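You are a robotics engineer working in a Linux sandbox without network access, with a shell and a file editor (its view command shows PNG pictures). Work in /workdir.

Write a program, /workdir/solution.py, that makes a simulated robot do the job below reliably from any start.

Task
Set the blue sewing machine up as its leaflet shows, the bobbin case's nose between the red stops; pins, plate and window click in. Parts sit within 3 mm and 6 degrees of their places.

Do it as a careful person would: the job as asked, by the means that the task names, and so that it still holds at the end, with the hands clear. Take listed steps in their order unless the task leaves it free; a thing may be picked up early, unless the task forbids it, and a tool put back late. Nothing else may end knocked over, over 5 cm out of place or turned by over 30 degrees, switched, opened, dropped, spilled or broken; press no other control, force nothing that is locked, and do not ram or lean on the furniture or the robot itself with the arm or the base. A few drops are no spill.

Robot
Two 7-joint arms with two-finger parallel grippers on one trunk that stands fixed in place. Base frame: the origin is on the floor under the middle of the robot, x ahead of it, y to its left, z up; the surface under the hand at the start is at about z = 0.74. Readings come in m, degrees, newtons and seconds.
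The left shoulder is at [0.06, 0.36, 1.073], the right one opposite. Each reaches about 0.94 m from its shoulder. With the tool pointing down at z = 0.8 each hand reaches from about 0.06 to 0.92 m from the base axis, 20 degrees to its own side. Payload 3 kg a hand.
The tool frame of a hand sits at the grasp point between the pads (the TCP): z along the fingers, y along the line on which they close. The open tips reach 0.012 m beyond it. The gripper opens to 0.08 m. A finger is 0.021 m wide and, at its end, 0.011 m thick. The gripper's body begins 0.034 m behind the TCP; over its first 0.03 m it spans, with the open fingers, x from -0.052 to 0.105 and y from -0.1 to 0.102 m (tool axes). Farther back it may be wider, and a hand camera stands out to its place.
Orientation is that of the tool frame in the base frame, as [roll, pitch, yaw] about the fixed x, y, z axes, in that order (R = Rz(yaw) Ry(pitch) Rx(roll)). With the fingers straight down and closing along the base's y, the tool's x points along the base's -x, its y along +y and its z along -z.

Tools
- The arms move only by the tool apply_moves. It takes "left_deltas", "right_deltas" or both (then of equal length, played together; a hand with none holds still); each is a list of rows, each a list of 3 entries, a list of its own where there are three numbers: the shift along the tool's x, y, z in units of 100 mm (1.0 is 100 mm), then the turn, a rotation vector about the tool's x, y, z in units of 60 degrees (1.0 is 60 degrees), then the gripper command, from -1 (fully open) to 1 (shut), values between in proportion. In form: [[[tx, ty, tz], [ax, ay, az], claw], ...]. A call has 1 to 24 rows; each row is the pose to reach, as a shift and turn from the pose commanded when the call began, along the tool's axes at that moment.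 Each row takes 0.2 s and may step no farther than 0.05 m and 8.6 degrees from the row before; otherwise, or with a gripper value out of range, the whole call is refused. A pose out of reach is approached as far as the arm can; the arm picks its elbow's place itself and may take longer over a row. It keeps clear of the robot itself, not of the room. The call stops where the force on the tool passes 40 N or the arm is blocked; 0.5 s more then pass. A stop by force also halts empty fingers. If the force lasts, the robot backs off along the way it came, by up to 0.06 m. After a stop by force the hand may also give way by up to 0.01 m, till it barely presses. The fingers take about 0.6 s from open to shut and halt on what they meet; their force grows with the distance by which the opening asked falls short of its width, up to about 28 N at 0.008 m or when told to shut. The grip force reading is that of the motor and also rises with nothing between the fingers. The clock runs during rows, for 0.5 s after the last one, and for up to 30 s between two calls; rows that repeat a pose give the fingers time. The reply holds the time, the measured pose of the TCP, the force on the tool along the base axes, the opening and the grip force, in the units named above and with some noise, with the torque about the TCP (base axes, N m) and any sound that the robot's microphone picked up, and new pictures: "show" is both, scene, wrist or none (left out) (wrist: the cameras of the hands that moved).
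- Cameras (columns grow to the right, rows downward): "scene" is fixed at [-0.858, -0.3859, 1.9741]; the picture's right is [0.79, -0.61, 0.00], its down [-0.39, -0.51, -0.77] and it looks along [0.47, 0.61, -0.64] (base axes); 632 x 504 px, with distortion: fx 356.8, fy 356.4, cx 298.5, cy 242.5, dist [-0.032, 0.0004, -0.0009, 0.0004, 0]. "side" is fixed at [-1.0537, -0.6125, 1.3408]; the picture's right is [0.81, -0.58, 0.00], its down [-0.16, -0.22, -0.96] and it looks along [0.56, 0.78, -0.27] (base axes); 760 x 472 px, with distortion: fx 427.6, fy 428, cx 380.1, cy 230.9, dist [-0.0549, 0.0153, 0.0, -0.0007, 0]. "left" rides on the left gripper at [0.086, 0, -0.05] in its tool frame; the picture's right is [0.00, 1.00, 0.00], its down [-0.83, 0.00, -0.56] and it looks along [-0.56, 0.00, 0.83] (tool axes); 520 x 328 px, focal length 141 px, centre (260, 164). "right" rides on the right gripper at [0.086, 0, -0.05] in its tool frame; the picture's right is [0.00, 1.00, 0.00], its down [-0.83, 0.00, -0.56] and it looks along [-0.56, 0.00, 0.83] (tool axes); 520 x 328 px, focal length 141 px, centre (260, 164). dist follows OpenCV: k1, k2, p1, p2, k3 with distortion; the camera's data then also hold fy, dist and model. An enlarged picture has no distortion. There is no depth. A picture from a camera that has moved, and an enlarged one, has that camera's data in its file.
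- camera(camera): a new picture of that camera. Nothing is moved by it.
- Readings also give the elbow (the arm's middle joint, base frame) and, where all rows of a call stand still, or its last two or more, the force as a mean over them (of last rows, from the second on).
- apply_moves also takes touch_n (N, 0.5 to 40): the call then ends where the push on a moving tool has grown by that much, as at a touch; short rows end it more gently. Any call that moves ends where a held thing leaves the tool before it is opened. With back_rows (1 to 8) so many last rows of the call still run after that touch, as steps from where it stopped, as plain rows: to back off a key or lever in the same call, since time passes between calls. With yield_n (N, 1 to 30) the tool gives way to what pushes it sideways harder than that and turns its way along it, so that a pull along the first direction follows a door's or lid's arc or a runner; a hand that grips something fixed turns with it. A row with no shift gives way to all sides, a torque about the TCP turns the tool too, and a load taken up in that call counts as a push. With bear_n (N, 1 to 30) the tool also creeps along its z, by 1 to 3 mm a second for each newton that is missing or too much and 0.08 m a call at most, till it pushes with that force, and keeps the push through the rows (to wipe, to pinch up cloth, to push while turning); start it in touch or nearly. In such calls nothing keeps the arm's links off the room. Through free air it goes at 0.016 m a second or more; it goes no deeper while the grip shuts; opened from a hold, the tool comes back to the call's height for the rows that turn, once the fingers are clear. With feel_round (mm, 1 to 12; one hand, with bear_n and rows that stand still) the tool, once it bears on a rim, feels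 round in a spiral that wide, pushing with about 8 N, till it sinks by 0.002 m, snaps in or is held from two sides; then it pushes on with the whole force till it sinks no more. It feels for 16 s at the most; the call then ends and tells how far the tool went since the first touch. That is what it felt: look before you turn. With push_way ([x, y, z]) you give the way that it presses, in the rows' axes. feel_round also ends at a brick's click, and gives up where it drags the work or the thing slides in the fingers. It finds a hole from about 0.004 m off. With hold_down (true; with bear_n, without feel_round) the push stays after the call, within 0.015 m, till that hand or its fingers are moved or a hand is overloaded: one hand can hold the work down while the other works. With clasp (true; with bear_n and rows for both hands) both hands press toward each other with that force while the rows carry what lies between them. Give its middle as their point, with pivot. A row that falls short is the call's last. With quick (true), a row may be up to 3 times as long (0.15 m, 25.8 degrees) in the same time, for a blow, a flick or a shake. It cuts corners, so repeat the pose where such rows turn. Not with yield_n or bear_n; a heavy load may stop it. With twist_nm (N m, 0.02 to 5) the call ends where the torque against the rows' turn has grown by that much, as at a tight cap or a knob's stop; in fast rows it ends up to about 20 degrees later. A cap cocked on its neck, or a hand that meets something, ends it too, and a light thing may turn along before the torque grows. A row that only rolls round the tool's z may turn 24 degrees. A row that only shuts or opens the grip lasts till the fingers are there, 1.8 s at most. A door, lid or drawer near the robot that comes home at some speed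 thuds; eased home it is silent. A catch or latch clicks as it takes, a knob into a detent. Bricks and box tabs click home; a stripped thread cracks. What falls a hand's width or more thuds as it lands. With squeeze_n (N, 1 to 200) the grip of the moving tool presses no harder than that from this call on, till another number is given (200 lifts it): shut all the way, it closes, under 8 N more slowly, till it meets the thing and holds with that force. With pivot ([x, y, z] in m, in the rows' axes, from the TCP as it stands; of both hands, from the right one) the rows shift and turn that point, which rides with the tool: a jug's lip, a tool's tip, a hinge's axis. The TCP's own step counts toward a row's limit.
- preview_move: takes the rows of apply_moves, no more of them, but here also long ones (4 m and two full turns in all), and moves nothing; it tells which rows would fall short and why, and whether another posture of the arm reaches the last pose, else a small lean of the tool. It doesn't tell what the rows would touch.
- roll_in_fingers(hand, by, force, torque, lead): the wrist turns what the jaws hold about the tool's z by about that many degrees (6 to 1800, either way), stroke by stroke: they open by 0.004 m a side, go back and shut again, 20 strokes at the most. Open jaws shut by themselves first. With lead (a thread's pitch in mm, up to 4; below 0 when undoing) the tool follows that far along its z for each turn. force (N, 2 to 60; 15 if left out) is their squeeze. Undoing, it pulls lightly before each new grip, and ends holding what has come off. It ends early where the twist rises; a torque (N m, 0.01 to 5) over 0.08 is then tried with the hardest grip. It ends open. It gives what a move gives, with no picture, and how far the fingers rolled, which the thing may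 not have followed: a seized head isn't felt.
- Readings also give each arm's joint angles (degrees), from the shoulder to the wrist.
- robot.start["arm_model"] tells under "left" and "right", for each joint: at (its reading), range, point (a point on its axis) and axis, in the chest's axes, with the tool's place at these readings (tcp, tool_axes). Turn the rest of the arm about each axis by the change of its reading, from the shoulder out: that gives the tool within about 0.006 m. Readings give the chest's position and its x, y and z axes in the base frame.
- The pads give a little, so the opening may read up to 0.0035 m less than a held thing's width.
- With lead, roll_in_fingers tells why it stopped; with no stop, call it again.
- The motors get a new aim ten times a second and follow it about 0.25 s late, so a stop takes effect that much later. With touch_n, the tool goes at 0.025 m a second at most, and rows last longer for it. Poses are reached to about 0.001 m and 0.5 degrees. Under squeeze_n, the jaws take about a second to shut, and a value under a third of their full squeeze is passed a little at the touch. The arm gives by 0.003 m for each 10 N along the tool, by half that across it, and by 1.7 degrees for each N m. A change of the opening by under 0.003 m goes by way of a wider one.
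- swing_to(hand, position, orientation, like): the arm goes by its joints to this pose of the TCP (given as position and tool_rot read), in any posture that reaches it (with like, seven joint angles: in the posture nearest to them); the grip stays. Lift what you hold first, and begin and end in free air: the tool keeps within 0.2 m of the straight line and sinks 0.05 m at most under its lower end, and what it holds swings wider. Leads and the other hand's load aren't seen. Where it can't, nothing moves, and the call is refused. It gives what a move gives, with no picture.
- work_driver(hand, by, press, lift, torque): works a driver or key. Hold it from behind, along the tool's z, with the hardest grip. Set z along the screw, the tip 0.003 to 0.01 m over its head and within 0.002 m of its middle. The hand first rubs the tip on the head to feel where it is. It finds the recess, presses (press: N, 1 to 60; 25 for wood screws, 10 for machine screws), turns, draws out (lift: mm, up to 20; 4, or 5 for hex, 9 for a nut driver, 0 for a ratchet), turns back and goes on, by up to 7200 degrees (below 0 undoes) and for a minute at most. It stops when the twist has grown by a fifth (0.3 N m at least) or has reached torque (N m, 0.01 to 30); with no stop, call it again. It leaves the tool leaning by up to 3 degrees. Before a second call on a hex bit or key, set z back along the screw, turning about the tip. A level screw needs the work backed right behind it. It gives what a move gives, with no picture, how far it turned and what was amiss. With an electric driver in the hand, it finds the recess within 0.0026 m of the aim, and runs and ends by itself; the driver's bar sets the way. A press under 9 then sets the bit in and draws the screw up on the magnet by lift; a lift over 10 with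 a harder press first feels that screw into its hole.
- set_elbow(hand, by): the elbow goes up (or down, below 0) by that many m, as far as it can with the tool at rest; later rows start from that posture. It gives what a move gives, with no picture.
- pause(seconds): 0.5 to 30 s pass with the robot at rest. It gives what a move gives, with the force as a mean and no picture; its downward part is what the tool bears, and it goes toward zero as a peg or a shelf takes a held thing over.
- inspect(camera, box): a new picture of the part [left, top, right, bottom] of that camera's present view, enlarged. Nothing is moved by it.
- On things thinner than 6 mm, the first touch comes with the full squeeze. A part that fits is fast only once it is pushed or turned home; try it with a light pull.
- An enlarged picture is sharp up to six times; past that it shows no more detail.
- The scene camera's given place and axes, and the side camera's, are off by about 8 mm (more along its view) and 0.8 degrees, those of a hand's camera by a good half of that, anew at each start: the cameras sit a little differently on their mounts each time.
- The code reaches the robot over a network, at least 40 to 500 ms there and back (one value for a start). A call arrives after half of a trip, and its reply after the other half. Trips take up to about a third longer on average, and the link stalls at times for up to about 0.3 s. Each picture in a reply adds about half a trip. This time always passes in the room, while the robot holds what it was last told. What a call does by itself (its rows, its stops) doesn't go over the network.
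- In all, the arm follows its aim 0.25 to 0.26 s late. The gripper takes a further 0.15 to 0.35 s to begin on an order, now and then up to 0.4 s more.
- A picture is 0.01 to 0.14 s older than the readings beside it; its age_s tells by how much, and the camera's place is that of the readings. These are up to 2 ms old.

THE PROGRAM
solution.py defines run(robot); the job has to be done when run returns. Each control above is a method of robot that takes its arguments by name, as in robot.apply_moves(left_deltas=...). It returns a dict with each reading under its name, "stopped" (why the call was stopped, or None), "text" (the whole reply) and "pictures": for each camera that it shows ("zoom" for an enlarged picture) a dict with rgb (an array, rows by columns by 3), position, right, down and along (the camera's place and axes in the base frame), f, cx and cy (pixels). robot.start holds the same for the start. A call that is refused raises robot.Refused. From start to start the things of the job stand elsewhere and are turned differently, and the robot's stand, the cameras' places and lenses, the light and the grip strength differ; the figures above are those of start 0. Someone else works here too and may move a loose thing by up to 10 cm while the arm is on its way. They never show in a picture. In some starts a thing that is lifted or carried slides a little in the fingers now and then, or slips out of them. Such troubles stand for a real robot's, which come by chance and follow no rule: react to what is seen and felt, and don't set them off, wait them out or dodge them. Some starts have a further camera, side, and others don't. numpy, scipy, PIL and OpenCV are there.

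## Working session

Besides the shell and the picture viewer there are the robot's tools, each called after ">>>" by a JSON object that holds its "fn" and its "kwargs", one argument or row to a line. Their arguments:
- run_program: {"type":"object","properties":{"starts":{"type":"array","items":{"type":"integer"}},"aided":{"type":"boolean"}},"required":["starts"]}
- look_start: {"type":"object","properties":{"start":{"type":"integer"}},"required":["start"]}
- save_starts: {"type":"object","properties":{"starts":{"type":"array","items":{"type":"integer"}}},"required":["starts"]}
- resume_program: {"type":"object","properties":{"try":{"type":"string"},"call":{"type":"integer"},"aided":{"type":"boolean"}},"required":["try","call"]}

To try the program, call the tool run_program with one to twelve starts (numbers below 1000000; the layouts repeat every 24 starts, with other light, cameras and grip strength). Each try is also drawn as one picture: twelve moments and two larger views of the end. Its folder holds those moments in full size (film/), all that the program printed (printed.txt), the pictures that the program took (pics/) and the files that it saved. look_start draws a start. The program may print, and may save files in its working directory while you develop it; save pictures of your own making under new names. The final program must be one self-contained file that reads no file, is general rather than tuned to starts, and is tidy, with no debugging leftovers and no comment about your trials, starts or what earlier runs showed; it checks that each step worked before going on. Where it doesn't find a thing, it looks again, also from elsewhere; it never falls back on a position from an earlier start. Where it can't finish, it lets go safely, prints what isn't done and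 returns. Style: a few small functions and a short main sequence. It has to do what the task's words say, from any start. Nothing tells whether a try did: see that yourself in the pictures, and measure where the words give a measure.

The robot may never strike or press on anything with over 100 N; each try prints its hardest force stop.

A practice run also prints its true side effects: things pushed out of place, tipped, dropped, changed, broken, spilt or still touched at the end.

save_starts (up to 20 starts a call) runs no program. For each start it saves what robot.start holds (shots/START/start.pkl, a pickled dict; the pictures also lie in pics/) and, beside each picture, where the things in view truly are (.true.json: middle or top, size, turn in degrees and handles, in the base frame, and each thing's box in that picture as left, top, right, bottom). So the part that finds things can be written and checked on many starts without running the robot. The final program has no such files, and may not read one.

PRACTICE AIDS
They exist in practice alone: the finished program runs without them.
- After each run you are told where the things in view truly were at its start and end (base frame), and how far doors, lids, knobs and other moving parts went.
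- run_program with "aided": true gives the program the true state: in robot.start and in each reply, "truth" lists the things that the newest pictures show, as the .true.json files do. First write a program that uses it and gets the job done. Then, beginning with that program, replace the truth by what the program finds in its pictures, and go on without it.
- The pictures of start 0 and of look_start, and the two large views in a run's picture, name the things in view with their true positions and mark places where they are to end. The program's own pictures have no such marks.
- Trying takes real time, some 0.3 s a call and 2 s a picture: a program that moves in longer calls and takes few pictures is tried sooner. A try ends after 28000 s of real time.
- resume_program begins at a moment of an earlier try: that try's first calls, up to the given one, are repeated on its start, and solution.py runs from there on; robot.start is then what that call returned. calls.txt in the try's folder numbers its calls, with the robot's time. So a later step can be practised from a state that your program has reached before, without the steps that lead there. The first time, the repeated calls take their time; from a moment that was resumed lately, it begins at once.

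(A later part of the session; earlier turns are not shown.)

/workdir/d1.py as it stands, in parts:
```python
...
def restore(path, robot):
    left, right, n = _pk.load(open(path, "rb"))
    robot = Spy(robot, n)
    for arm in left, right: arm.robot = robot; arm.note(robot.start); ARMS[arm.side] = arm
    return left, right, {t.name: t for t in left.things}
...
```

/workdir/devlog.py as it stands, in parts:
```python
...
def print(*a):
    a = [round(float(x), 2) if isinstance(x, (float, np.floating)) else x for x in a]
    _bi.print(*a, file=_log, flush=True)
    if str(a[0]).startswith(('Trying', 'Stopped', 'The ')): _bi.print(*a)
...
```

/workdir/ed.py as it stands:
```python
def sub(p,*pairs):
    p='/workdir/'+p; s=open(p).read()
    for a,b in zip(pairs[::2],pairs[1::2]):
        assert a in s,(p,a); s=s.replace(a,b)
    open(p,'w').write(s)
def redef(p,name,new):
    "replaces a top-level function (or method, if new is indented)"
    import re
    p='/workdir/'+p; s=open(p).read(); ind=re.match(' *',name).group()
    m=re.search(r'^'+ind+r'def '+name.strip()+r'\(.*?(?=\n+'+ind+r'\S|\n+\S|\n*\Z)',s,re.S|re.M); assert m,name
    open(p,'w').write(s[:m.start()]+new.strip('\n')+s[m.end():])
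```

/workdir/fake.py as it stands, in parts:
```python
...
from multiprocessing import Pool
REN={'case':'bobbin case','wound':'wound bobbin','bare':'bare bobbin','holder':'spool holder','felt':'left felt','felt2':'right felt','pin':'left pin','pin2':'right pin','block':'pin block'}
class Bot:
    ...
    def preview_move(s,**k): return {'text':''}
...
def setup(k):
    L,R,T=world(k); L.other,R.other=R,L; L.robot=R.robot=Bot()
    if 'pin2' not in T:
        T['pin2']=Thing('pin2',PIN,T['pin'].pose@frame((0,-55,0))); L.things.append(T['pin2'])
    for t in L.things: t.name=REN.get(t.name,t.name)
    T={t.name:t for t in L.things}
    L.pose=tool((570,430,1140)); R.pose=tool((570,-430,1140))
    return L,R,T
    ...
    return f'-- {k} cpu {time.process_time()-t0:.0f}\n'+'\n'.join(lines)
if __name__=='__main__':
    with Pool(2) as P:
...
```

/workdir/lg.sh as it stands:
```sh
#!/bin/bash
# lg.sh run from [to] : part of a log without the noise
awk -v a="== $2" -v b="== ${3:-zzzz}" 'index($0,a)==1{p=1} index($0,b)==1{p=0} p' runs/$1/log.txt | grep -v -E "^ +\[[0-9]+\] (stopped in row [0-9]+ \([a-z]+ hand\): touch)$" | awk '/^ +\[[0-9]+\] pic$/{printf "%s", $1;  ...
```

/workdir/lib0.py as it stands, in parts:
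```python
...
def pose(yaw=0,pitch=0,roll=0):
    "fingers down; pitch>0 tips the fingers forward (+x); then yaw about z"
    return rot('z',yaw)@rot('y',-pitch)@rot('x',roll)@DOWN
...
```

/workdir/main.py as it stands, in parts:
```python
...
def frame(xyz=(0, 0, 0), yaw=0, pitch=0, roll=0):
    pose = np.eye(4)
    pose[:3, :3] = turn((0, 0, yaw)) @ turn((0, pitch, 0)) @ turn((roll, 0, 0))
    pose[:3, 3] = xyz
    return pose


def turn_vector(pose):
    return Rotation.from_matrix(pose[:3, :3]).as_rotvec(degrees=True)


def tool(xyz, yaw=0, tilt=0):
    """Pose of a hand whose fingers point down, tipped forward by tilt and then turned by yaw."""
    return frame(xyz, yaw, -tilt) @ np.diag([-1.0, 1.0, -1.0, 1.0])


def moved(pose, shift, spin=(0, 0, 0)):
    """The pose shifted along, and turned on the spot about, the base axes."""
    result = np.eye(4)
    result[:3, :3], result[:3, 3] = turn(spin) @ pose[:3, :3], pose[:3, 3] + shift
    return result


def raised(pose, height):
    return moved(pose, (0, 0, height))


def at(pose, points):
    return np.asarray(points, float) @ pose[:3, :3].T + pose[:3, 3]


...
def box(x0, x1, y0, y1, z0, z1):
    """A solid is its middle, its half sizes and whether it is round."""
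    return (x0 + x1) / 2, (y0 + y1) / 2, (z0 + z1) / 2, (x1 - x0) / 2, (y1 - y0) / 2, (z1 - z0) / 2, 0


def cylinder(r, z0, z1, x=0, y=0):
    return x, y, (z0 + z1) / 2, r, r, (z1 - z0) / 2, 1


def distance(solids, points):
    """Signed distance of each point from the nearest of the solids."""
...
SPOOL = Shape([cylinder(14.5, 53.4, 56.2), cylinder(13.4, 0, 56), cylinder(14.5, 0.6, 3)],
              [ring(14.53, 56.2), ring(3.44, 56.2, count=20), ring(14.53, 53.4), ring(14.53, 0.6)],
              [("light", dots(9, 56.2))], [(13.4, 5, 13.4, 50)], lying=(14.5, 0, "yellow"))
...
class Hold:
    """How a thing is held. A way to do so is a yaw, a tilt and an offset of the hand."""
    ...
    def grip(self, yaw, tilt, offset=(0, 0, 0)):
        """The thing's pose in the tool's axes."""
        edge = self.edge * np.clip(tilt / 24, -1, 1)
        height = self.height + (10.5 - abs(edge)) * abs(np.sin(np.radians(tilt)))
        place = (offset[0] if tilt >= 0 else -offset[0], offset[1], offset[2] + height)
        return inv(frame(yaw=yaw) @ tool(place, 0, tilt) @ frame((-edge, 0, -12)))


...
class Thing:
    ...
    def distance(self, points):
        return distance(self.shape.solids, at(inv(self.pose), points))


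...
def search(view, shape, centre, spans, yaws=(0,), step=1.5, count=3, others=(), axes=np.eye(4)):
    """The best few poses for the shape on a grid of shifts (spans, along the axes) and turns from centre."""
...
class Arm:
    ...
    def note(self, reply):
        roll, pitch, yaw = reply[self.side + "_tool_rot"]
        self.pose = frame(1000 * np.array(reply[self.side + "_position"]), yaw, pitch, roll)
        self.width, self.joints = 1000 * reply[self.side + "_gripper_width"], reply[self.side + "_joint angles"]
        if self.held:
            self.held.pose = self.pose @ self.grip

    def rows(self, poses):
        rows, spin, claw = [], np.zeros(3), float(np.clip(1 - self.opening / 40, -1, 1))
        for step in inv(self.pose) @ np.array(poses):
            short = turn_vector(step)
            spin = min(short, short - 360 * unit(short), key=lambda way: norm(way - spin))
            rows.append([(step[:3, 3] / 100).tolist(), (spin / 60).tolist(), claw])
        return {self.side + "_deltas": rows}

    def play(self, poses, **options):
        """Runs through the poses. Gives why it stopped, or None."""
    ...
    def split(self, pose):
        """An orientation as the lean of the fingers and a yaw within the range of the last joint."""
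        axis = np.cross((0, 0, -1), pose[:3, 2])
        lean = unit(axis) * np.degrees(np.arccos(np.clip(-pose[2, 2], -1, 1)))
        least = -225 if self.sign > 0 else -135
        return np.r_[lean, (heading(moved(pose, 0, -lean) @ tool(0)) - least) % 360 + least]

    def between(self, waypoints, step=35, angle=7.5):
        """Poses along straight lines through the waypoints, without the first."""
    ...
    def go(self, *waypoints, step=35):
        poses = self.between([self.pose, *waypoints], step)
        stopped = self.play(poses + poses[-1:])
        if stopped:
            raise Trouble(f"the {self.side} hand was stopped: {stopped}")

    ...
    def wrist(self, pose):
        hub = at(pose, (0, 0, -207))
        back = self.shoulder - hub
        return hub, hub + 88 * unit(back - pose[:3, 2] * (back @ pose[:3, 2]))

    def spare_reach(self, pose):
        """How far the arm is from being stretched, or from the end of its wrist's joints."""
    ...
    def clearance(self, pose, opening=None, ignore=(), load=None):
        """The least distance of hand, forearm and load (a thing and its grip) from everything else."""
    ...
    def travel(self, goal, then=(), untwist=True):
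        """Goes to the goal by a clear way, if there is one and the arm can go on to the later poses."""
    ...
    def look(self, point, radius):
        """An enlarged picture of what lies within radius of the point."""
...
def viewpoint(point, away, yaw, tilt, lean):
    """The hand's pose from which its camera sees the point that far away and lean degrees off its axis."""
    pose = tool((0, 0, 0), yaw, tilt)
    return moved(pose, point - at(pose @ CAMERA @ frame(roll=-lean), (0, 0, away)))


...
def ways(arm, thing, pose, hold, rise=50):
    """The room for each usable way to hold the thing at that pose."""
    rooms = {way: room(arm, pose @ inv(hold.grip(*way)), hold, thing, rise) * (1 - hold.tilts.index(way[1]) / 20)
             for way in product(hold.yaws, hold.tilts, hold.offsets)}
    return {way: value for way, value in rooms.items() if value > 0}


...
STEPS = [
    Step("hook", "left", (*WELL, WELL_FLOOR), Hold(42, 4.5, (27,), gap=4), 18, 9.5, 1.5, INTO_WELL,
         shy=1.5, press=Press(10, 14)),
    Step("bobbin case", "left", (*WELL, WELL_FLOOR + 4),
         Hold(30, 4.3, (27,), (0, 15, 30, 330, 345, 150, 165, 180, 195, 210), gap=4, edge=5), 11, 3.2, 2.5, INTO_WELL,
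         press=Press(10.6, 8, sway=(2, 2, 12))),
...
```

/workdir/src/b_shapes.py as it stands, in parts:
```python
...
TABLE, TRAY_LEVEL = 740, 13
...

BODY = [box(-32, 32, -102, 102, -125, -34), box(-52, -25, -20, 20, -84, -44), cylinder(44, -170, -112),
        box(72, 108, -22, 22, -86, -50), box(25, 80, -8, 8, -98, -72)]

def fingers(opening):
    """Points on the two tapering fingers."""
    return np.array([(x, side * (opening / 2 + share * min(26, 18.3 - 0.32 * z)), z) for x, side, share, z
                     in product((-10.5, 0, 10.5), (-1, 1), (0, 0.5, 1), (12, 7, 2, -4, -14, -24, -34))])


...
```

```bash
cd /workdir && cat > d2.py <<'E'
def run(robot):
    L, R, T = restore('/workdir/runs/040_start32/ck_leftfelt.pkl', robot)
    R.opening = 54; start = R.pose
    def show(tag):
        r = R.robot.pause(seconds=1); R.note(r)
        print(tag, R.pose[:3, 3], r['right_force'], r['right_wrist_torque'], r['right_elbow'])
    show('0')
    for dz in (10, 14, 18, 20, 22, 23, 24, 25, 26, 27):
        R.play([raised(start, -dz)] * 2, touch_n=8); show(dz)
    R.robot.inspect(camera='scene', box=[330, 130, 430, 210])
    R.robot.camera(camera='right')
    L.travel(viewpoint(R.pose[:3, 3] + (0, 0, 30), 330, -60, 30, 0)); L.look(R.pose[:3, 3] + (0, 0, 30), 120)
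E
./build.sh devlog.py d1.py d2.py; cat build.sh
```

```text
#!/bin/bash
cd /workdir; cat src/*.py > main.py; cat main.py ${@} > solution.py; python3 -m py_compile solution.py
```

>>> {"fn": "resume_program", "kwargs": {
  "try": "040_start32",
  "call": 348
}}

```text
start 32: the program ran to its end; ended at 634 s after 26 calls; force stops 0; side effects: sm felt0 is still touched; picture: runs/041_start32/film.png
truly, at the start (base frame, m): rotary hook middle [0.573, 0.082, 0.746], turned -89.0 degrees; bobbin case middle [0.636, 0.161, 0.746], turned -41.0 degrees; wound bobbin middle [0.581, 0.16, 0.746], turned -74.0 degrees; bare bobbin middle [0.634, 0.288, 0.746], turned -54.0 degrees; flat-bed attachment middle [0.814, 0.394, 0.766], turned 84.0 degrees; spool felt middle [0.712, 0.23, 0.755], turned -90.0 degrees; spool felt middle [0.712, 0.16, 0.755], turned -90.0 degrees; sewing cone middle [0.533, 0.275, 0.788], turned 151.0 degrees; thread spool middle [0.634, 0.101, 0.768], turned 110.0 degrees; spool holder middle [0.517, -0.007, 0.746], turned -5.0 degrees; hook plate middle [0.713, 0.365, 0.755], turned -90.0 degrees; bobbin window middle [0.713, 0.285, 0.758], turned -90.0 degrees; spool pin middle [0.815, 0.204, 0.793], turned -99.0 degrees; spool pin middle [0.806, 0.15, 0.793], turned -99.0 degrees; blue sewing machine stitch dial middle [0.665, -0.262, 0.875], turned to 0.0 degrees (shut 0.0, open 240.0); blue sewing machine handwheel middle [0.708, -0.324, 0.925], turned to 0.0 degrees (shut 0.0, open 360.0)
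truly, at the end (base frame, m): rotary hook middle [0.64, -0.046, 0.793], turned -89.0 degrees; bobbin case middle [0.645, -0.047, 0.797], turned -86.0 degrees; wound bobbin middle [0.64, -0.048, 0.8], turned 26.0 degrees; flat-bed attachment middle [0.586, -0.076, 0.786], turned 90.0 degrees; spool felt middle [0.546, 0.055, 0.742], turned -130.0 degrees; spool felt middle [0.712, 0.16, 0.755], turned -90.0 degrees; sewing cone middle [0.533, 0.275, 0.788], turned 151.0 degrees; thread spool middle [0.634, 0.101, 0.768], turned 110.0 degrees; spool holder middle [0.517, -0.007, 0.746], turned -5.0 degrees; hook plate middle [0.713, 0.365, 0.755], turned -90.0 degrees; bobbin window middle [0.636, -0.046, 0.811], turned -91.0 degrees; spool pin middle [0.718, -0.214, 1.027], turned 136.0 degrees; spool pin middle [0.71, -0.13, 1.013], turned 150.0 degrees; blue sewing machine middle [0.658, -0.149, 0.869], turned -90.0 degrees; small parts board middle [0.713, 0.275, 0.746], turned -90.0 degrees; spool pin block middle [0.811, 0.177, 0.751], turned -99.0 degrees
truly, parts that move: blue sewing machine stitch dial turns from 0 (shut) to 240 (open) degrees: 0 at the start, 0 to 0 on the way, 0 at the end; blue sewing machine handwheel turns from 0 (shut) to 360 (open) degrees: 0 at the start, 0 to 0 on the way, 0 at the end
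```

```bash
cd /workdir && cat runs/041_start32/log.txt | cut -c1-200; ls runs/041_start32/pics | tail -4; python3 - <<'E'
import cv2,glob,numpy as np
f=sorted(glob.glob('runs/041_start32/pics/*.png'))[-3:]
cv2.imwrite('v/a.png',np.hstack([cv2.resize(cv2.imread(x),(520,380)) for x in f]))
E
```

```text
0 [546.   62.8 778. ] [0.2, 0.1, -0.3] [-0.01, -0.01, -0.01] [0.2845, -0.2096, 1.2532]
10 [545.8  63.  768.2] [-0.9, 0.4, -1.3] [0.01, -0.02, -0.01] [0.2875, -0.2045, 1.2465]
14 [546.   63.2 763.9] [0.9, 0.1, -0.4] [0.01, -0.02, 0.02] [0.2923, -0.2018, 1.2443]
18 [546.2  63.2 759.8] [-0.4, -0.1, -0.6] [-0.01, -0.01, 0.0] [0.2926, -0.1986, 1.2423]
20 [546.6  62.2 758.9] [0.6, -0.1, -0.4] [-0.01, 0.0, 0.01] [0.2911, -0.2044, 1.2418]
22 [545.4  62.6 756. ] [-0.5, 0.3, 0.4] [0.01, -0.04, -0.04] [0.2923, -0.2004, 1.2411]
23 [546.   63.  755.9] [-0.7, -0.4, 2.1] [-0.07, 0.02, -0.01] [0.2914, -0.2049, 1.2402]
   [336] stopped in row 2 (right hand): touch
24 [546.2  63.3 755.9] [0.0, -0.1, -0.4] [-0.03, -0.03, 0.01] [0.292, -0.1982, 1.2416]
25 [546.3  63.5 755.7] [-0.9, -0.5, 6.0] [-0.15, 0.06, -0.01] [0.2906, -0.1999, 1.2369]
   [340] stopped in row 2 (right hand): touch
26 [546.6  64.  755.9] [-0.1, 0.6, 0.4] [-0.01, 0.02, -0.03] [0.2925, -0.1997, 1.238]
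   [342] stopped in row 2 (right hand): touch
27 [546.6  64.1 755.9] [-0.6, 0.2, 0.4] [-0.03, 0.03, 0.03] [0.2925, -0.1997, 1.238]
   [344] pic
   [345] pic
   [348] pic
417_right.json
417_right.png
421_zoom.json
421_zoom.png
```

View /workdir/v/a.png

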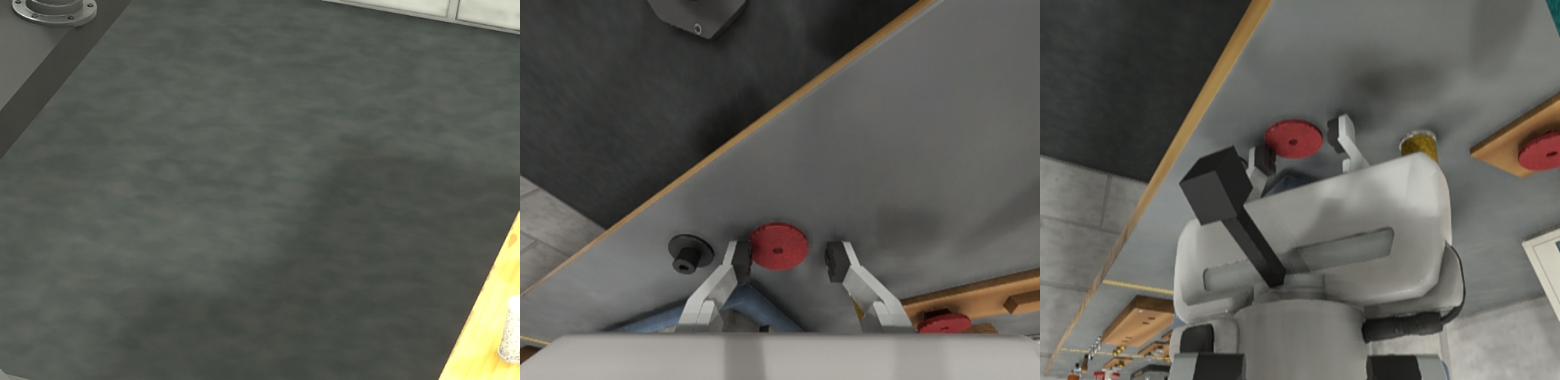

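```bash
cd /workdir && cat > probe.py <<'E'
_touch = Arm.touch
def _t(self, goal, force, step=1.0):
    hit = _touch(self, goal, force, step)
    if hit and (self.pose - goal)[2, 3] > 3.2:
        print('  HIT', (self.pose - goal)[:3, 3], self.robot.last['text'].split('\n')[0][:200], self.robot.last[self.side + '_force'])
        back = self.pose
        self.play([raised(self.pose, -2)] * 3)
        r = self.robot.pause(seconds=1); F, M = np.array(r[self.side + '_force']), 1000 * np.array(r[self.side + '_wrist_torque'])
        print('  contact', F, self.pose[:3, :3].T @ np.cross(F, M) / (F @ F), r[self.side + '_joint angles'])
        self.robot.camera(camera=self.side)
        self.play([back] * 2)
    return hit
Arm.touch = _t
E
echo "def run(robot): resume(robot,'040_start32','left felt',last='left felt')" > d2.py; ./build.sh devlog.py d1.py probe.py d2.py
```

```text
(no output)
```

>>> {"fn": "resume_program", "kwargs": {
  "try": "040_start32",
  "call": 322
}}

```text
start 32: the program ran to its end; ended at 812 s after 125 calls; force stops 0; side effects: none; picture: runs/042_start32/film.png
truly, at the start (base frame, m): rotary hook middle [0.573, 0.082, 0.746], turned -89.0 degrees; bobbin case middle [0.636, 0.161, 0.746], turned -41.0 degrees; wound bobbin middle [0.581, 0.16, 0.746], turned -74.0 degrees; bare bobbin middle [0.634, 0.288, 0.746], turned -54.0 degrees; flat-bed attachment middle [0.814, 0.394, 0.766], turned 84.0 degrees; spool felt middle [0.712, 0.23, 0.755], turned -90.0 degrees; spool felt middle [0.712, 0.16, 0.755], turned -90.0 degrees; sewing cone middle [0.533, 0.275, 0.788], turned 151.0 degrees; thread spool middle [0.634, 0.101, 0.768], turned 110.0 degrees; spool holder middle [0.517, -0.007, 0.746], turned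 -5.0 degrees; hook plate middle [0.713, 0.365, 0.755], turned -90.0 degrees; bobbin window middle [0.713, 0.285, 0.758], turned -90.0 degrees; spool pin middle [0.815, 0.204, 0.793], turned -99.0 degrees; spool pin middle [0.806, 0.15, 0.793], turned -99.0 degrees; blue sewing machine stitch dial middle [0.665, -0.262, 0.875], turned to 0.0 degrees (shut 0.0, open 240.0); blue sewing machine handwheel middle [0.708, -0.324, 0.925], turned to 0.0 degrees (shut 0.0, open 360.0)
truly, at the end (base frame, m): rotary hook middle [0.64, -0.046, 0.793], turned -89.0 degrees; bobbin case middle [0.645, -0.047, 0.797], turned -86.0 degrees; bare bobbin middle [0.634, 0.288, 0.746], turned -54.0 degrees; flat-bed attachment middle [0.585, -0.076, 0.786], turned 89.0 degrees; spool felt middle [0.71, -0.13, 0.982], turned -117.0 degrees; spool felt middle [0.712, 0.16, 0.755], turned -90.0 degrees; sewing cone middle [0.533, 0.275, 0.788], turned 151.0 degrees; thread spool middle [0.634, 0.101, 0.768], turned 110.0 degrees; spool holder middle [0.517, -0.007, 0.746], turned -5.0 degrees; hook plate middle [0.713, 0.365, 0.755], turned -90.0 degrees; bobbin window middle [0.636, -0.046, 0.811], turned -91.0 degrees; spool pin middle [0.847, -0.217, 0.744], turned 94.0 degrees; spool pin middle [0.71, -0.13, 1.009], turned -157.0 degrees; blue sewing machine handwheel middle [0.708, -0.324, 0.925], turned to 0.0 degrees (shut 0.0, open 360.0); blue sewing machine stitch dial middle [0.665, -0.262, 0.875], turned to 0.0 degrees (shut 0.0, open 240.0); stiffener strip middle [0.685, -0.575, 0.754], turned -90.0 degrees
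truly, parts that move: blue sewing machine stitch dial turns from 0 (shut) to 240 (open) degrees: 0 at the start, 0 to 0 on the way, 0 at the end; blue sewing machine handwheel turns from 0 (shut) to 360 (open) degrees: 0 at the start, 0 to 0 on the way, 0 at the end
Trying again: the left felt does not go in.
```

```bash
cd /workdir && ./lg.sh 042_start32 "left felt" | head -70
```

```text
== left felt: call 322, clock 558, cpu 0
  left way (30, 0, (0, 0, 0)) 5.3 (330, 0, (0, 0, 0)) 6.7
[328]  measure left felt [-0.11 -2.22  0.  ] 0.0 0.92
  width 45.3
[337]  held 43.9 agree 0.8 0.88 shift 0 [ 0.69 -0.34 -0.2 ] [-0.17 -0.29  0.  ]
  HIT [1.21 0.08 8.19] clock: 588.0 [-0.5, -0.1, 0.1]
  contact [-0.7  1.2 -0.1] [  12.72   -8.45 -102.09] [17.0, 35.9, 12.9, 120.1, -17.6, 25.5, 13.1]
[341]  HIT [ 1.11 -0.22 14.99] clock: 593.0 [0.2, 0.7, 0.5]
  contact [-2.5  2.5  4. ] [-43.56 -40.06 -44.88] [17.0, 36.0, 13.1, 120.1, -17.5, 25.0, 12.9]
[346]  put down [ 1.11 -0.02 12.29]
  right way (330, 0, (0, 0, 0)) 6.7 (0, 0, (0, 0, 0)) 12.0
[354]  measure left felt [0.71 0.2  0.  ] -0.0 0.98
  width 43.7
[363]  held 43.7 agree 0.49 0.73 shift 0 [0.82 0.13 0.2 ] [-0.   -0.49  0.  ]
  HIT [-0.1   0.   13.29] clock: 640.6 [-0.6, 0.3, 1.3]
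  contact [-0.1  0.   2.7] [ -4.39 -99.15   0.91] [11.6, 26.9, 10.0, 86.2, -5.5, 67.5, 23.0]
[373]  lowered [ 0.8  -0.27 47.49]
   [375] the right tool went since the first touch: [0.0027, -0.0006, -0.0008]
  HIT [ 0.  -0.8  8.1] clock: 663.0 [0.1, -0.2, 2.6]
  contact [1.4 0.  5.9] [ -8.17 -83.4    2.79] [11.7, 27.2, 9.7, 85.8, -5.4, 67.6, 22.5]
[379]  lowered [ 4.1  -1.47 45.89]
   [381] the right tool went since the first touch: [0.005, -0.0002, -0.0007]
  HIT [ 0.6 -0.8  9. ] clock: 684.8 [0.2, -0.4, 3.0]
  contact [-0.2 -0.3  6.7] [ -7.37 -68.33   4.41] [12.1, 28.5, 9.2, 83.8, -6.0, 68.6, 22.5]
[385]  lowered [ 9.5  -3.87 46.59]
   [387] the right tool went since the first touch: [0.0014, 0.0057, -0.0008]
  HIT [ 0.  -0.7  8.2] clock: 706.8 [-0.8, -1.0, 2.2]
  contact [-0.4  0.7  5.6] [ -4.15 -82.17  -9.81] [12.2, 29.1, 9.3, 82.8, -5.3, 68.7, 22.6]
[391]  lowered [10.6   0.93 45.79]
Trying again: the left felt does not go in.
   [393] heard: thud
[399]  held 43.7 agree 0.78 0.78 shift 0 [0. 0. 0.] [-0.  0.  0.]
  put down [-0.66 -0.04  0.09]
[408]spot left felt 0.97 (array([548., 101., 740.]), np.False_)
  right way (330, 0, (0, 0, 0)) 12.0 (0, 0, (0, 0, 0)) 12.0
[413]  measure left felt [-0.47  0.03  0.  ] 0.0 0.99
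  width 45.1
[422]  held 45.1 agree 0.4 0.76 shift 0 [0.8  0.12 0.41] [ 0.   -0.18  0.  ]
  HIT [ 1.83 -0.03  7.01] clock: 761.1 [-0.8, -0.5, 0.6]
  contact [-0.7  0.5 -0.4] [  6.61 -15.58   7.78] [13.1, 26.1, 8.1, 81.8, -3.8, 72.4, 21.7]
[426]  HIT [ 0.6 -0.8  4.5] clock: 766.8 [0.0, 0.4, 0.5]
  contact [-0.2 -0.1  3.5] [ 0.16  0.32 -0.  ] [13.1, 26.4, 8.1, 81.6, -3.8, 72.1, 21.7]
[431]  lowered [ 2.03 -0.83 82.31]
   [433] the right tool went since the first touch: [-0.0016, -0.0005, -0.0049] / heard: snap / stopped in row 3 (right hand): it sank and bears again, or is held from tw
  HIT [0.8 0.4 6.8] clock: 776.0 [0.1, 0.1, 0.1]
  contact [-0.2 -0.4 -0.3] [ 41.37  10.2  -13.94] [13.0, 25.9, 8.1, 83.8, -3.8, 70.4, 21.7]
[437]  lowered [ 1.53 -0.73 75.71]
   [439] the right tool went since the first touch: [0.004, 0.0042, -0.0016]
  lowered [ 6.03  2.77 29.81]
  lowered [ 0.43 -0.43 30.71]
[445]  measure left felt [-0.31 -0.12  0.  ] -0.0 0.91
== end: call 447, clock 812, cpu 12
```

```bash
cd /workdir && python3 - <<'E'
from ed import *
sub('src/b_shapes.py','''BODY = [box(-32, 32, -102, 102, -125, -34), box(-52, -25, -20, 20, -84, -44), cylinder(44, -170, -112),
        box(72, 108, -22, 22, -86, -50), box(25, 80, -8, 8, -98, -72)]''','''BODY = [box(-32, 32, -102, 102, -125, -34), cylinder(44, -170, -112),
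        box(-39, -33, -70, 70, -84, -38), box(-46, -40, -45, 45, -84, -42), box(-52, -47, -22, 22, -84, -44),
        box(72, 108, -22, 22, -86, -50), box(25, 80, -8, 8, -98, -72)]''')
E
./build.sh
cat > t41.py <<'E'
from fake import *
from scipy.optimize import minimize
def hand_of(t,x,flip):
    yaw,tilt,roll,h,off=x
    R=frame(yaw=yaw)@frame(roll=roll)@frame(pitch=-tilt)@np.diag([-1.,1,-1,1])
    if flip: R=R@frame(yaw=180)
    return moved(R,t.pose[:3,3]+(0,0,h))@frame((0,0,-off))
def one(k):
    L,R,T=setup(k); t=T['spool']; out=[]
    rng=np.random.default_rng(0)
    for arm in L,R:
      for maxroll in (0,25,45):
        best=(-99,)
        for flip in (0,1):
            def clip(x): return np.clip(x,[-180,-30,-maxroll,25,-3],[180,80,maxroll,50,7])
            def val(x):
                H=hand_of(t,clip(x),flip); r=arm.spare_reach(H)
                if r<-40: return r
                return min(r,arm.clearance(H,37,[t]),at(H,fingers(37))[:,2].min()-TABLE+10)
            X=rng.uniform([-120,-10,-maxroll,35,5],[120,70,maxroll,50,7],(500,5)); v=[val(x) for x in X]
            for i in np.argsort(v)[-3:]:
                r=minimize(lambda x:-val(x),X[i],method='Nelder-Mead',options=dict(maxfev=250,initial_simplex=X[i]+np.vstack([np.zeros(5),np.diag([8,8,8,5,2])])))
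                if -r.fun>best[0]: best=(round(-r.fun,1),flip,clip(r.x).round().astype(int).tolist())
        out.append(f'{arm.side[0]}{maxroll}:{best}')
    return f'{k} '+' '.join(out)
if __name__=='__main__':
    with Pool(2) as P:
        for r in P.imap(one,[1,4,16,17,18,12]): print(r.replace('np.float64',''))
E
time OMP_NUM_THREADS=1 python3 t41.py
```

```text
1 l0:((-12.6), 1, [-10, 65, 0, 50, 7]) l25:((-12.6), 1, [-35, 55, -25, 50, 7]) l45:((-12.6), 1, [-86, 26, 45, 50, 7]) r0:((-0.8), 1, [-61, 50, 0, 50, 7]) r25:((7.7), 1, [-90, 34, 25, 39, 7]) r45:((1.3), 1, [-67, 44, 6, 50, 7])
4 l0:((0.2), 1, [-93, 52, 0, 50, 7]) l25:((9.0), 0, [-112, 42, 24, 47, 7]) l45:((9.2), 0, [-112, 42, 24, 50, 7]) r0:((-10.9), 1, [-64, 51, 0, 50, 7]) r25:((-8.6), 0, [-86, 35, 14, 45, 6]) r45:((-2.7), 1, [33, -4, -42, 36, 7])
16 l0:((-6.3), 1, [-71, 41, 0, 50, 7]) l25:((-2.0), 1, [-85, 34, 17, 50, 7]) l45:((5.9), 1, [58, -5, -36, 48, 7]) r0:((-10.3), 0, [-63, 39, 0, 39, 7]) r25:((-2.7), 0, [-92, 32, 24, 50, 7]) r45:((-5.5), 1, [46, -3, -43, 50, 7])
17 l0:((-2.4), 1, [-63, 47, 0, 50, 7]) l25:((-0.0), 1, [-71, 49, 10, 50, 7]) l45:((4.0), 1, [40, 3, -45, 50, 7]) r0:((2.9), 1, [-68, 43, 0, 45, 7]) r25:((8.7), 1, [-80, 34, 8, 50, 7]) r45:((8.9), 1, [-86, 33, 11, 50, 7])
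18 l0:((-16.9), 0, [-78, 58, 0, 50, 7]) l25:((-13.6), 1, [-70, 60, -10, 50, 7]) l45:((-5.2), 1, [35, -2, -45, 50, 7]) r0:((-16.4), 1, [-19, -10, 0, 50, 7]) r25:((-13.3), 0, [-85, 44, 9, 50, 7]) r45:((-5.2), 0, [-129, 24, 45, 50, 6])
12 l0:((-23.0), 1, [-60, 53, 0, 50, 7]) l25:((-17.7), 1, [-50, 72, -20, 50, 7]) l45:((-17.9), 1, [-48, 67, -15, 50, 7]) r0:((-20.6), 1, [29, 58, 0, 50, 4]) r25:((-19.3), 1, [-46, 64, -11, 50, 7]) r45:((-19.9), 1, [-39, 68, -19, 49, 7])
real	2m38.835s
user	5m10.716s
sys	0m0.163s
```

```bash
cd /workdir && cat > t42.py <<'E'
from fake import *
def one(k):
    L,R,T=setup(k); t=T['spool']; M=T['machine'].pose; out=[f'-- {k} {at(inv(M),t.pose[:3,3]).round()}']
    for st in STEPS[:10]: T[st.name].pose=M@frame(st.seat)
    hold=Hold(27,38,(0,27,-27,40,-40,52,-52))
    for x in (180,150,120):
        row=f'{x} '
        for y in range(160,261,15):
            p=M@frame((x,y,0))
            if min(o.distance(at(p,SPOOL.points)).min() for o in L.things if o is not t)<2: row+='     ##   '; continue
            row+='%d:%2.0f/%2.0f '%(y,*[max(ways(a,t,p,hold,30).values(),default=0) for a in (L,R)])
        out.append(row)
    return '\n'.join(out)
if __name__=='__main__':
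    with Pool(2) as P:
        for r in P.imap(one,[1,4,16,17,18,12]): print(r)
E
time OMP_NUM_THREADS=1 python3 t42.py
```

```text
-- 1 [173. 171.   0.]
180 160: 0/ 0 175: 0/ 0 190: 0/ 0 205: 0/ 0 220: 0/ 1 235: 2/ 5 250: 4/ 6 
150 160: 0/ 0 175: 0/ 0 190: 0/ 0 205: 0/ 0 220: 0/ 0 235: 1/ 4 250: 7/ 5 
120 160: 0/ 0 175: 0/ 0 190: 0/ 0 205: 0/ 1 220: 5/ 4 235:10/ 6 250:10/10 
-- 4 [132. 141.   0.]
180 160: 0/ 0 175: 0/ 0 190: 0/ 0 205: 0/ 0 220: 1/ 0 235: 6/ 0 250:10/ 0 
150 160: 0/ 0 175: 0/ 0 190: 0/ 0 205: 1/ 0 220: 6/ 0 235: 9/ 0      ##   
120 160: 0/ 0 175: 0/ 0 190: 3/ 0 205: 8/ 0 220:11/ 0 235:11/ 0      ##   
-- 16 [161. 160.   0.]
180 160: 0/ 0 175: 0/ 0 190: 0/ 0 205: 0/ 0 220: 2/ 0 235: 6/ 1 250: 9/ 3 
150 160: 0/ 0 175: 0/ 0 190: 0/ 0      ##        ##        ##        ##   
120 160: 0/ 0 175: 0/ 0 190: 1/ 0      ##        ##        ##        ##   
-- 17 [149. 170.   0.]
180 160: 0/ 0 175: 0/ 0 190: 0/ 0 205: 0/ 0 220: 0/ 1 235: 2/ 5 250: 4/ 6 
150 160: 0/ 0 175: 0/ 0 190: 0/ 0 205: 0/ 0 220: 2/ 0 235: 2/ 4      ##   
120 160: 0/ 0 175: 0/ 0 190: 0/ 0 205: 2/ 1 220: 5/ 4 235:10/ 6      ##   
-- 18 [151. 114.   0.]
180 160: 0/ 0 175: 0/ 0 190: 0/ 0 205: 0/ 0 220: 0/ 0 235: 4/ 1 250: 6/ 3 
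150 160: 0/ 0 175: 0/ 0 190: 0/ 0 205: 0/ 0 220: 1/ 0      ##        ##   
120 160: 0/ 0 175: 0/ 0 190: 1/ 0 205: 2/ 0 220: 9/ 0      ##        ##   
-- 12 [149. 105.   0.]
180 160: 0/ 0 175: 0/ 0 190: 0/ 0 205: 0/ 0 220: 0/ 0 235: 1/ 0 250: 3/ 0 
150 160: 0/ 0 175: 0/ 0 190: 0/ 0 205: 0/ 0 220: 1/ 0 235: 4/ 0      ##   
120 160: 0/ 0 175: 0/ 0 190: 0/ 0 205: 3/ 0 220: 5/ 0 235:10/ 0 250:10/ 0 
real	0m26.243s
user	0m49.667s
sys	0m0.104s
```

```bash
cd /workdir && cat > t43.py <<'E'
from fake import *
from scipy.optimize import minimize
def one(a):
    k,x0,y0=a
    L,R,T=setup(k); t=T['cone']; M=T['machine'].pose; rng=np.random.default_rng(0); out=[]
    for lean in (0,30):
        lo,hi=np.array([130,-15,-lean,-lean,-30]),np.array([230,15,lean,lean,30]); 
        def hand(x):
            yaw,lift,a,b,tilt=np.clip(x,lo,hi)
            c=moved(M@frame((x0,y0,20)),0,(a,b,0))@frame(yaw=yaw); g=Hold(25,86,()).grip(0,tilt)
            return c@inv(g),g
        def val(x):
            H,g=hand(x); return min(R.spare_reach(H)+7,R.clearance(H,25,[T['spool']],(t,g)))
        X=rng.uniform(lo,hi,(150,5)); v=[val(x) for x in X]; best=(-99,)
        for i in np.argsort(v)[-2:]:
            r=minimize(lambda x:-val(x),X[i],method='Nelder-Mead',options=dict(maxfev=250,initial_simplex=X[i]+np.vstack([np.zeros(5),np.diag([8,1,5,5,5])])))
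            if -r.fun>best[0]: best=(float(round(-r.fun,1)),np.clip(r.x,lo,hi).round().astype(int)[[0,2,3,4]].tolist())
        out.append(best)
    return a,out
if __name__=='__main__':
    with Pool(2) as P:
        for r in P.imap(one,[(12,149,y) for y in (65,110,150,175,200)]+[(18,151,y) for y in (75,130,160,190)]+[(18,135,160),(18,125,180),(4,132,100),(4,132,150),(4,132,180),(1,185,135),(1,150,190),(16,150,125),(16,175,200)]): print(r)
E
time OMP_NUM_THREADS=1 python3 t43.py
```

```text
((12, 149, 65), [(1.6, [180, 0, 0, -7]), (9.6, [180, 11, 6, -14])])
((12, 149, 110), [(-2.5, [180, 0, 0, -10]), (5.3, [173, 15, 4, -12])])
((12, 149, 150), [(-6.1, [192, 0, 0, -13]), (1.4, [179, 15, 1, -9])])
((12, 149, 175), [(-6.9, [196, 0, 0, -16]), (-1.3, [144, -30, -30, -30])])
((12, 149, 200), [(-6.5, [199, 0, 0, -19]), (7.0, [226, -17, -17, -13])])
((18, 151, 75), [(18.0, [179, 0, 0, 5]), (27.6, [181, 8, 8, -7])])
((18, 151, 130), [(15.0, [180, 0, 0, 2]), (23.6, [181, 10, 6, -6])])
((18, 151, 160), [(12.3, [181, 0, 0, 0]), (20.3, [180, 13, 3, -1])])
((18, 151, 190), [(12.9, [204, 0, 0, -4]), (20.7, [215, -17, -2, -14])])
((18, 135, 160), [(3.2, [187, 0, 0, 6]), (19.5, [177, 14, 12, -10])])
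((18, 125, 180), [(-0.2, [198, 0, 0, 8]), (12.8, [211, 10, 18, -17])])
((4, 132, 100), [(1.9, [180, 0, 0, 9]), (18.5, [175, 10, 20, -22])])
((4, 132, 150), [(-1.5, [180, 0, 0, 5]), (15.4, [189, 13, 13, -13])])
((4, 132, 180), [(-0.0, [206, 0, 0, 0]), (19.2, [215, -29, -1, -25])])
((1, 185, 135), [(17.1, [199, 0, 0, -5]), (24.4, [170, 8, -7, 7])])
((1, 150, 190), [(17.1, [204, 0, 0, 0]), (28.3, [204, -17, 3, -16])])
((16, 150, 125), [(14.8, [180, 0, 0, 2]), (23.9, [181, 10, 6, -5])])
((16, 175, 200), [(6.4, [164, 0, 0, -12]), (6.7, [164, 8, 5, -17])])
real	0m48.437s
user	1m34.965s
sys	0m0.047s
```

```bash
cd /workdir && cat > t44.py <<'E'
from fake import *
from scipy.optimize import minimize
def hand_of(t,x,flip):
    yaw,tilt,roll,h,off=x
    R=frame(yaw=yaw)@frame(roll=roll)@frame(pitch=-tilt)@np.diag([-1.,1,-1,1])
    if flip: R=R@frame(yaw=180)
    return moved(R,t.pose[:3,3]+(0,0,h))@frame((0,0,-off))
def one(a):
    k,name,h0,h1,op=a
    L,R,T=setup(k); t=T[name]; out=[]; M=T['machine'].pose
    for st in STEPS[:[s.name for s in STEPS].index('right pin' if 'pin' in name else name)]: T[st.name].pose=M@frame(st.seat)
    rng=np.random.default_rng(0)
    for arm in L,R:
      for maxroll in (0,25):
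        for flip in (0,1):
            best=(-99,)
            def clip(x): return np.clip(x,[-180,-30,-maxroll,h0,-3],[180,85,maxroll,h1,7])
            def val(x):
                H=hand_of(t,clip(x),flip); r=arm.spare_reach(H)
                if r<-40: return r
                return min(r,arm.clearance(H,op,[t]),at(H,fingers(op))[:,2].min()-TABLE+10)
            X=rng.uniform([-120,-10,-maxroll,h0,5],[120,80,maxroll,h1,7],(400,5)); v=[val(x) for x in X]
            for i in np.argsort(v)[-2:]:
                r=minimize(lambda x:-val(x),X[i],method='Nelder-Mead',options=dict(maxfev=200,initial_simplex=X[i]+np.vstack([np.zeros(5),np.diag([8,8,8,5,2])])))
                if -r.fun>best[0]: best=(float(round(-r.fun,1)),flip,clip(r.x).round().astype(int).tolist())
            if best[0]>0: out.append(f'{arm.side[0]}{maxroll}:{best}')
    return f'{k} {name} {at(inv(M),t.pose[:3,3]).round()} '+' '.join(out)
if __name__=='__main__':
    with Pool(2) as P:
        for r in P.imap(one,[(14,'right pin',70,86,22),(14,'left pin',70,86,22),(21,'right pin',70,86,22),(12,'bobbin case',6,9,38)]): print(r)
E
time OMP_NUM_THREADS=1 python3 t44.py; ./lg.sh 040_start38 "right pin" | head -30;  grep -A3 "spot pin" runs/040_start38/log.txt | head -3
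```

```text
14 right pin [176. 218.   6.] r25:(5.7, 0, [-32, 67, 24, 86, 6]) r25:(5.6, 1, [-33, 66, 25, 86, 6])
14 left pin [187. 272.   6.] l0:(10.8, 0, [-7, 58, 0, 86, 7]) l0:(10.8, 1, [-15, 54, 0, 86, 7]) l25:(10.8, 0, [-32, 51, 14, 86, 7]) l25:(10.8, 1, [-1, 59, -6, 86, 7])
21 right pin [171. 177.   6.] r0:(6.6, 0, [-10, 4, 0, 86, 7]) r0:(6.6, 1, [-10, 4, 0, 86, 7]) r25:(7.1, 0, [71, -14, -17, 86, 6]) r25:(8.8, 1, [-105, 18, 18, 86, 7])
12 bobbin case [ 46. 232.   0.] l0:(13.9, 0, [-100, 1, 0, 9, 7]) l0:(13.9, 1, [71, -1, 0, 9, 7]) l25:(13.9, 0, [-104, 1, 0, 9, 7]) l25:(13.9, 1, [70, -1, 0, 9, 7]) r0:(1.5, 0, [-50, 31, 0, 9, 7]) r0:(3.1, 1, [-48, 36, 0, 9, 7]) r25:(9.3, 0, [-72, 2, 7, 9, 7]) r25:(6.4, 1, [-55, 32, 5, 9, 7])
== right pin: call 224, clock 397, cpu 24
  left way (165, 40, (0, 0, 0)) 0.5 (165, 40, (0, 0, 0)) 0.5
[227]  measure right pin [-1.85  2.2   0.  ] -0.0 0.79
  width 4.9
[236]  held 4.9 agree 0.47 0.47 shift 0 [0. 0. 0.] [ 0.  0. -0.]
  width 5.1
[251]  held 5.1 agree 0.63 0.63 shift 0 [0. 0. 0.] [ 0. -0. -0.]
  lowered [ 0.65  0.25 17.08]
   [258] the right tool went since the first touch: [0.0004, 0.0, -0.0046] / heard: snap / stopped in row 3 (right hand): it sank and bears again, or is held from two sid
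  lowered [ 1.15 -0.45  1.68]
== left pin: call 262, clock 478, cpu 26
Trying again: neither hand can get at the left pin.
[268]spot pin block 0.87 (array([889.,  -4., 740.]), np.False_)
   [269] left hand would fall short: row 2 (row 2: the arm would meet the other arm; short by 0.102 m and 4.0 degrees; no clear posture reaches the last pose from here)
   [270] left hand would fall short: row 3 (row 3: the arm would meet the other arm; short by 0.099 m and 4.0 degrees; no clear posture reaches the last pose from here)
   [271] left hand would fall short: row 2, 3 (row 2: the arm would meet the other arm; short by 0.094 m and 3.0 degrees; no clear posture reaches the last pose from here
   [272] left hand would fall short: row 2 (row 2: the arm would meet the other arm; short by 0.069 m and 3.0 degrees; no clear posture reaches the last pose from here; i
   [273] left hand would fall short: row 3 (row 3: the arm would meet the other arm; short by 0.068 m and 3.0 degrees; no clear posture reaches the last pose from here; i
   [274] left hand would fall short: row 2, 3, 4 (row 2: the arm would meet the other arm; short by 0.041 m and 2.0 degrees; no clear posture reaches the last pose from h
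[279]spot left pin 0.53 (array([894., -35., 745.]), np.True_)
Trying again: neither hand can get at the left pin.
[284]spot left pin 0.5 None
[287]spot left pin 0.52 (array([638., -88., 763.]), np.True_)
Trying again: neither hand can get at the left pin.
[292]spot left pin 0.53 (array([641., -87., 763.]), np.True_)
Trying again: neither hand can get at the left pin.
[297]spot left pin 0.5 None
[302]spot left pin 0.52 (array([614., -86., 763.]), np.True_)
Trying again: neither hand can get at the left pin.
[307]spot left pin 0.56 (array([ 659., -184.,  817.]), np.True_)
spot pin block 0.72 (array([890.,  -6., 740.]), np.False_)
spot bobbin case 0.9 (array([630.,  47., 740.]), np.False_)
spot spool 0.88 (array([847., 134., 740.]), np.False_)
real	0m48.978s
user	1m31.455s
sys	0m0.045s
```

```bash
cd /workdir && (./sm.sh 040; ./sm.sh 039) | grep -E "^--|^hook|case|^plate|^window|chment" | sed -E 's/h\([^)]*\) //; s/^([a-z ]+) [0-9]+ m\([^)]*\)/\1/' | cut -c1-130
```

```text
-- 040_start32
hook       L(-3,1.1,9.5) L(0.6,0.9,10.1) P(0.1) 
bbin case  PUT m(-0.2,1.6,0;-0;0.94) h(0.4>0.4;0,0,0) L(-1.5,0.7,2.9) L(-0.5,-0.5,4.9) P(0) m(-0.8,-0.9,0;1;0.64) 
plate     L(-0.2,-0.7,6) P(4.5) SNAP P(-0.3) 
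window    L(0.4,0.2,1.8) SNAP P(0.3) 
ttachment L(0.2,-0.2,10.2) L(-1.1,-0.4,4.2) L(0.1,-0.1,5) P(0.1) 
-- 040_start33
hook       L(-3.2,-0.4,9.4) L(1.4,-0,10.1) P(0.2) 
bbin case  L(-0.4,0.5,3.5) P(-0.1) m(-0.2,1.3,0;0;0.69) 
-- 040_start35
hook       !!the hook slipped out of the fingers. s(array([552., 337., 740.]), np.False_) m(-0,0.6,0;-0;0.91) L(-0.6,-0.1,10.1) P(
bbin case  PUT m(0.3,-0.8,0;-0.5;0.92) h(0.5>0.5;0,0,0) L(-0.4,0.1,3.1) P(0) m(-1.2,0.5,0;-2.5;0.63) 
plate     L(-0.4,-0.3,5) SNAP P(-0.4) 
window    L(-0.1,-0.4,1.1) SNAP P(0.3) 
ttachment L(0.8,-0.1,5.6) P(-0.1) 
-- 040_start37
hook       L(-0,0.9,9.8) P(0.1) 
bbin case  PUT m(0.9,-0.2,0;0.5;0.93) h(0.4>0.4;0,0,0) L(0.4,0.2,5.1) P(0.2) m(-0.3,-0.1,0;0.5;0.65) 
plate     L(0.7,-0.1,5) SNAP P(-0.6) 
window    L(0.3,0.2,1.7) SNAP P(0.1) 
ttachment L(0.6,-0.1,5.9) P(-0.1) 
-- 040_start38
hook       L(-1.4,0,9.8) L(0.1,-0.6,11.2) P(0.2) 
bbin case  L(-0.6,-0.2,3) P(-0.2) m(-0.2,-0.6,0;3.5;0.62) 
plate     L(-1.6,0.6,4.6) L(-0.8,0.3,5.4) SNAP P(-0.6) 
window    L(0.1,-0.5,1.2) SNAP P(-0.1) 
ttachment PUT m(1.5,-5.3,0;-0.6;0.97) h(0.4>0.4;0,0,0) L(0.8,-0.2,11.2) L(0.1,0.9,4) P(0) 
-- 040_start47
hook       L(-2.6,0.8,8.5) L(0.3,-0.1,8.6) P(0) 
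bbin case  L(0,0.7,3.4) P(1.8) P(0) m(-0.6,-0.5,0;3;0.64) 
plate     L(0,-0.7,4.7) SNAP P(-0.6) 
window    L(-0,0.6,1.9) SNAP P(0) 
ttachment 194 !!neither hand can get at the attachment. s(array([902., 324., 740.]), np.False_) !!neither hand can get at the atta
-- 039_start10
hook       !!the hook slipped out of the fingers. s(array([639., 314., 740.]), np.False_) m(-0.3,-0.1,0;0;0.91) L(-2,0.1,10.4) L(0
bbin case  !!the fingers met something above the bobbin case. s(array([618., 65., 740.]), np.False_) m(-0.1,-0.2,0;-0;0.78) PUT m(
plate     PUT m(0.9,-0.2,0;0.3;0.97) L(-0.9,-0,4.4) SNAP P(-0.6) 
window    L(-0.1,0.1,1) SNAP P(-0.1) 
ttachment L(0.5,0.1,5.7) P(0) 
-- 039_start26
hook       L(-1.1,-0.6,10.2) L(1.2,0.6,10.8) P(0.1) 
bbin case  L(0.7,-0.6,4.1) P(1.8) P(-0.2) 
plate     L(-0.8,-0,5.9) SNAP P(-0.6) 
window    L(-0.1,-0.2,1.7) SNAP P(0.2) 
ttachment L(0.4,-0,6.7) P(0) 
-- 039_start31
hook       L(-0.9,0.6,10.1) L(-0.8,-0.6,10.9) P(0) 
bbin case  PUT m(0.6,0.2,0;-0.5;0.94) L(-0.2,0.4,2.9) P(0.1) 
plate     L(0,-0.2,4.4) SNAP P(-0.4) 
window    L(-0.5,0.1,2) SNAP P(-0.1) 
ttachment L(0.8,-0.2,5.8) P(0.2) 
```

```bash
cd /workdir && cat > d2.py <<'E'
def run(robot):
    import re
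    things = []
    for side in ('left', 'right'):
        arm = Arm(robot, side, things); s = arm.sign
        arm.go(tool((700, 100 * s, 1100), -20 * s, 20))
        for yaw, tilt, roll, y, z in ((-25, 50, 0, -30, 830), (-15, 15, 0, 100, 790), (-70, 40, 20, -30, 790), (180, -10, 0, 100, 860), (-90, 0, 20, 300, 790)):
            out = []
            def H(x): return frame((x, y * s, z), yaw * s, 0, roll * s) @ tool(0, 0, tilt)
            for want in (700, 708, 712, 716, 719):
                x = min(np.arange(600, 1000, .5), key=lambda x: abs(norm(arm.wrist(H(x))[1] - arm.shoulder) - want))
                t = robot.preview_move(**arm.rows(arm.between([arm.pose, H(x)], 400, 45)))['text']
                m = re.search(r'short by ([\d.]+) m and ([\d.]+)', t)
                out.append(f"{want}@{x:.0f}:" + ('ok' if 'short' not in t else (m[1] + '/' + m[2] if m else t[:60])))
            print(side, yaw, tilt, roll, *out)
        for want in (700, 706, 712, 716, 719, 724):
            def H(x): return tool((x, 200 * s, 1000), -10 * s, 30)
            x = min(np.arange(600, 1000, .5), key=lambda x: abs(norm(arm.wrist(H(x))[1] - arm.shoulder) - want))
            r = arm.play(arm.between([arm.pose, H(x)]) + [H(x)] * 2)
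            print(want, (arm.pose - H(x))[:3, 3], turn_vector(inv(H(x)) @ arm.pose), r, arm.joints)
        arm.go(tool((570, 430 * s, 1140)))
E
./build.sh devlog.py d2.py
```

```text
(no output)
```

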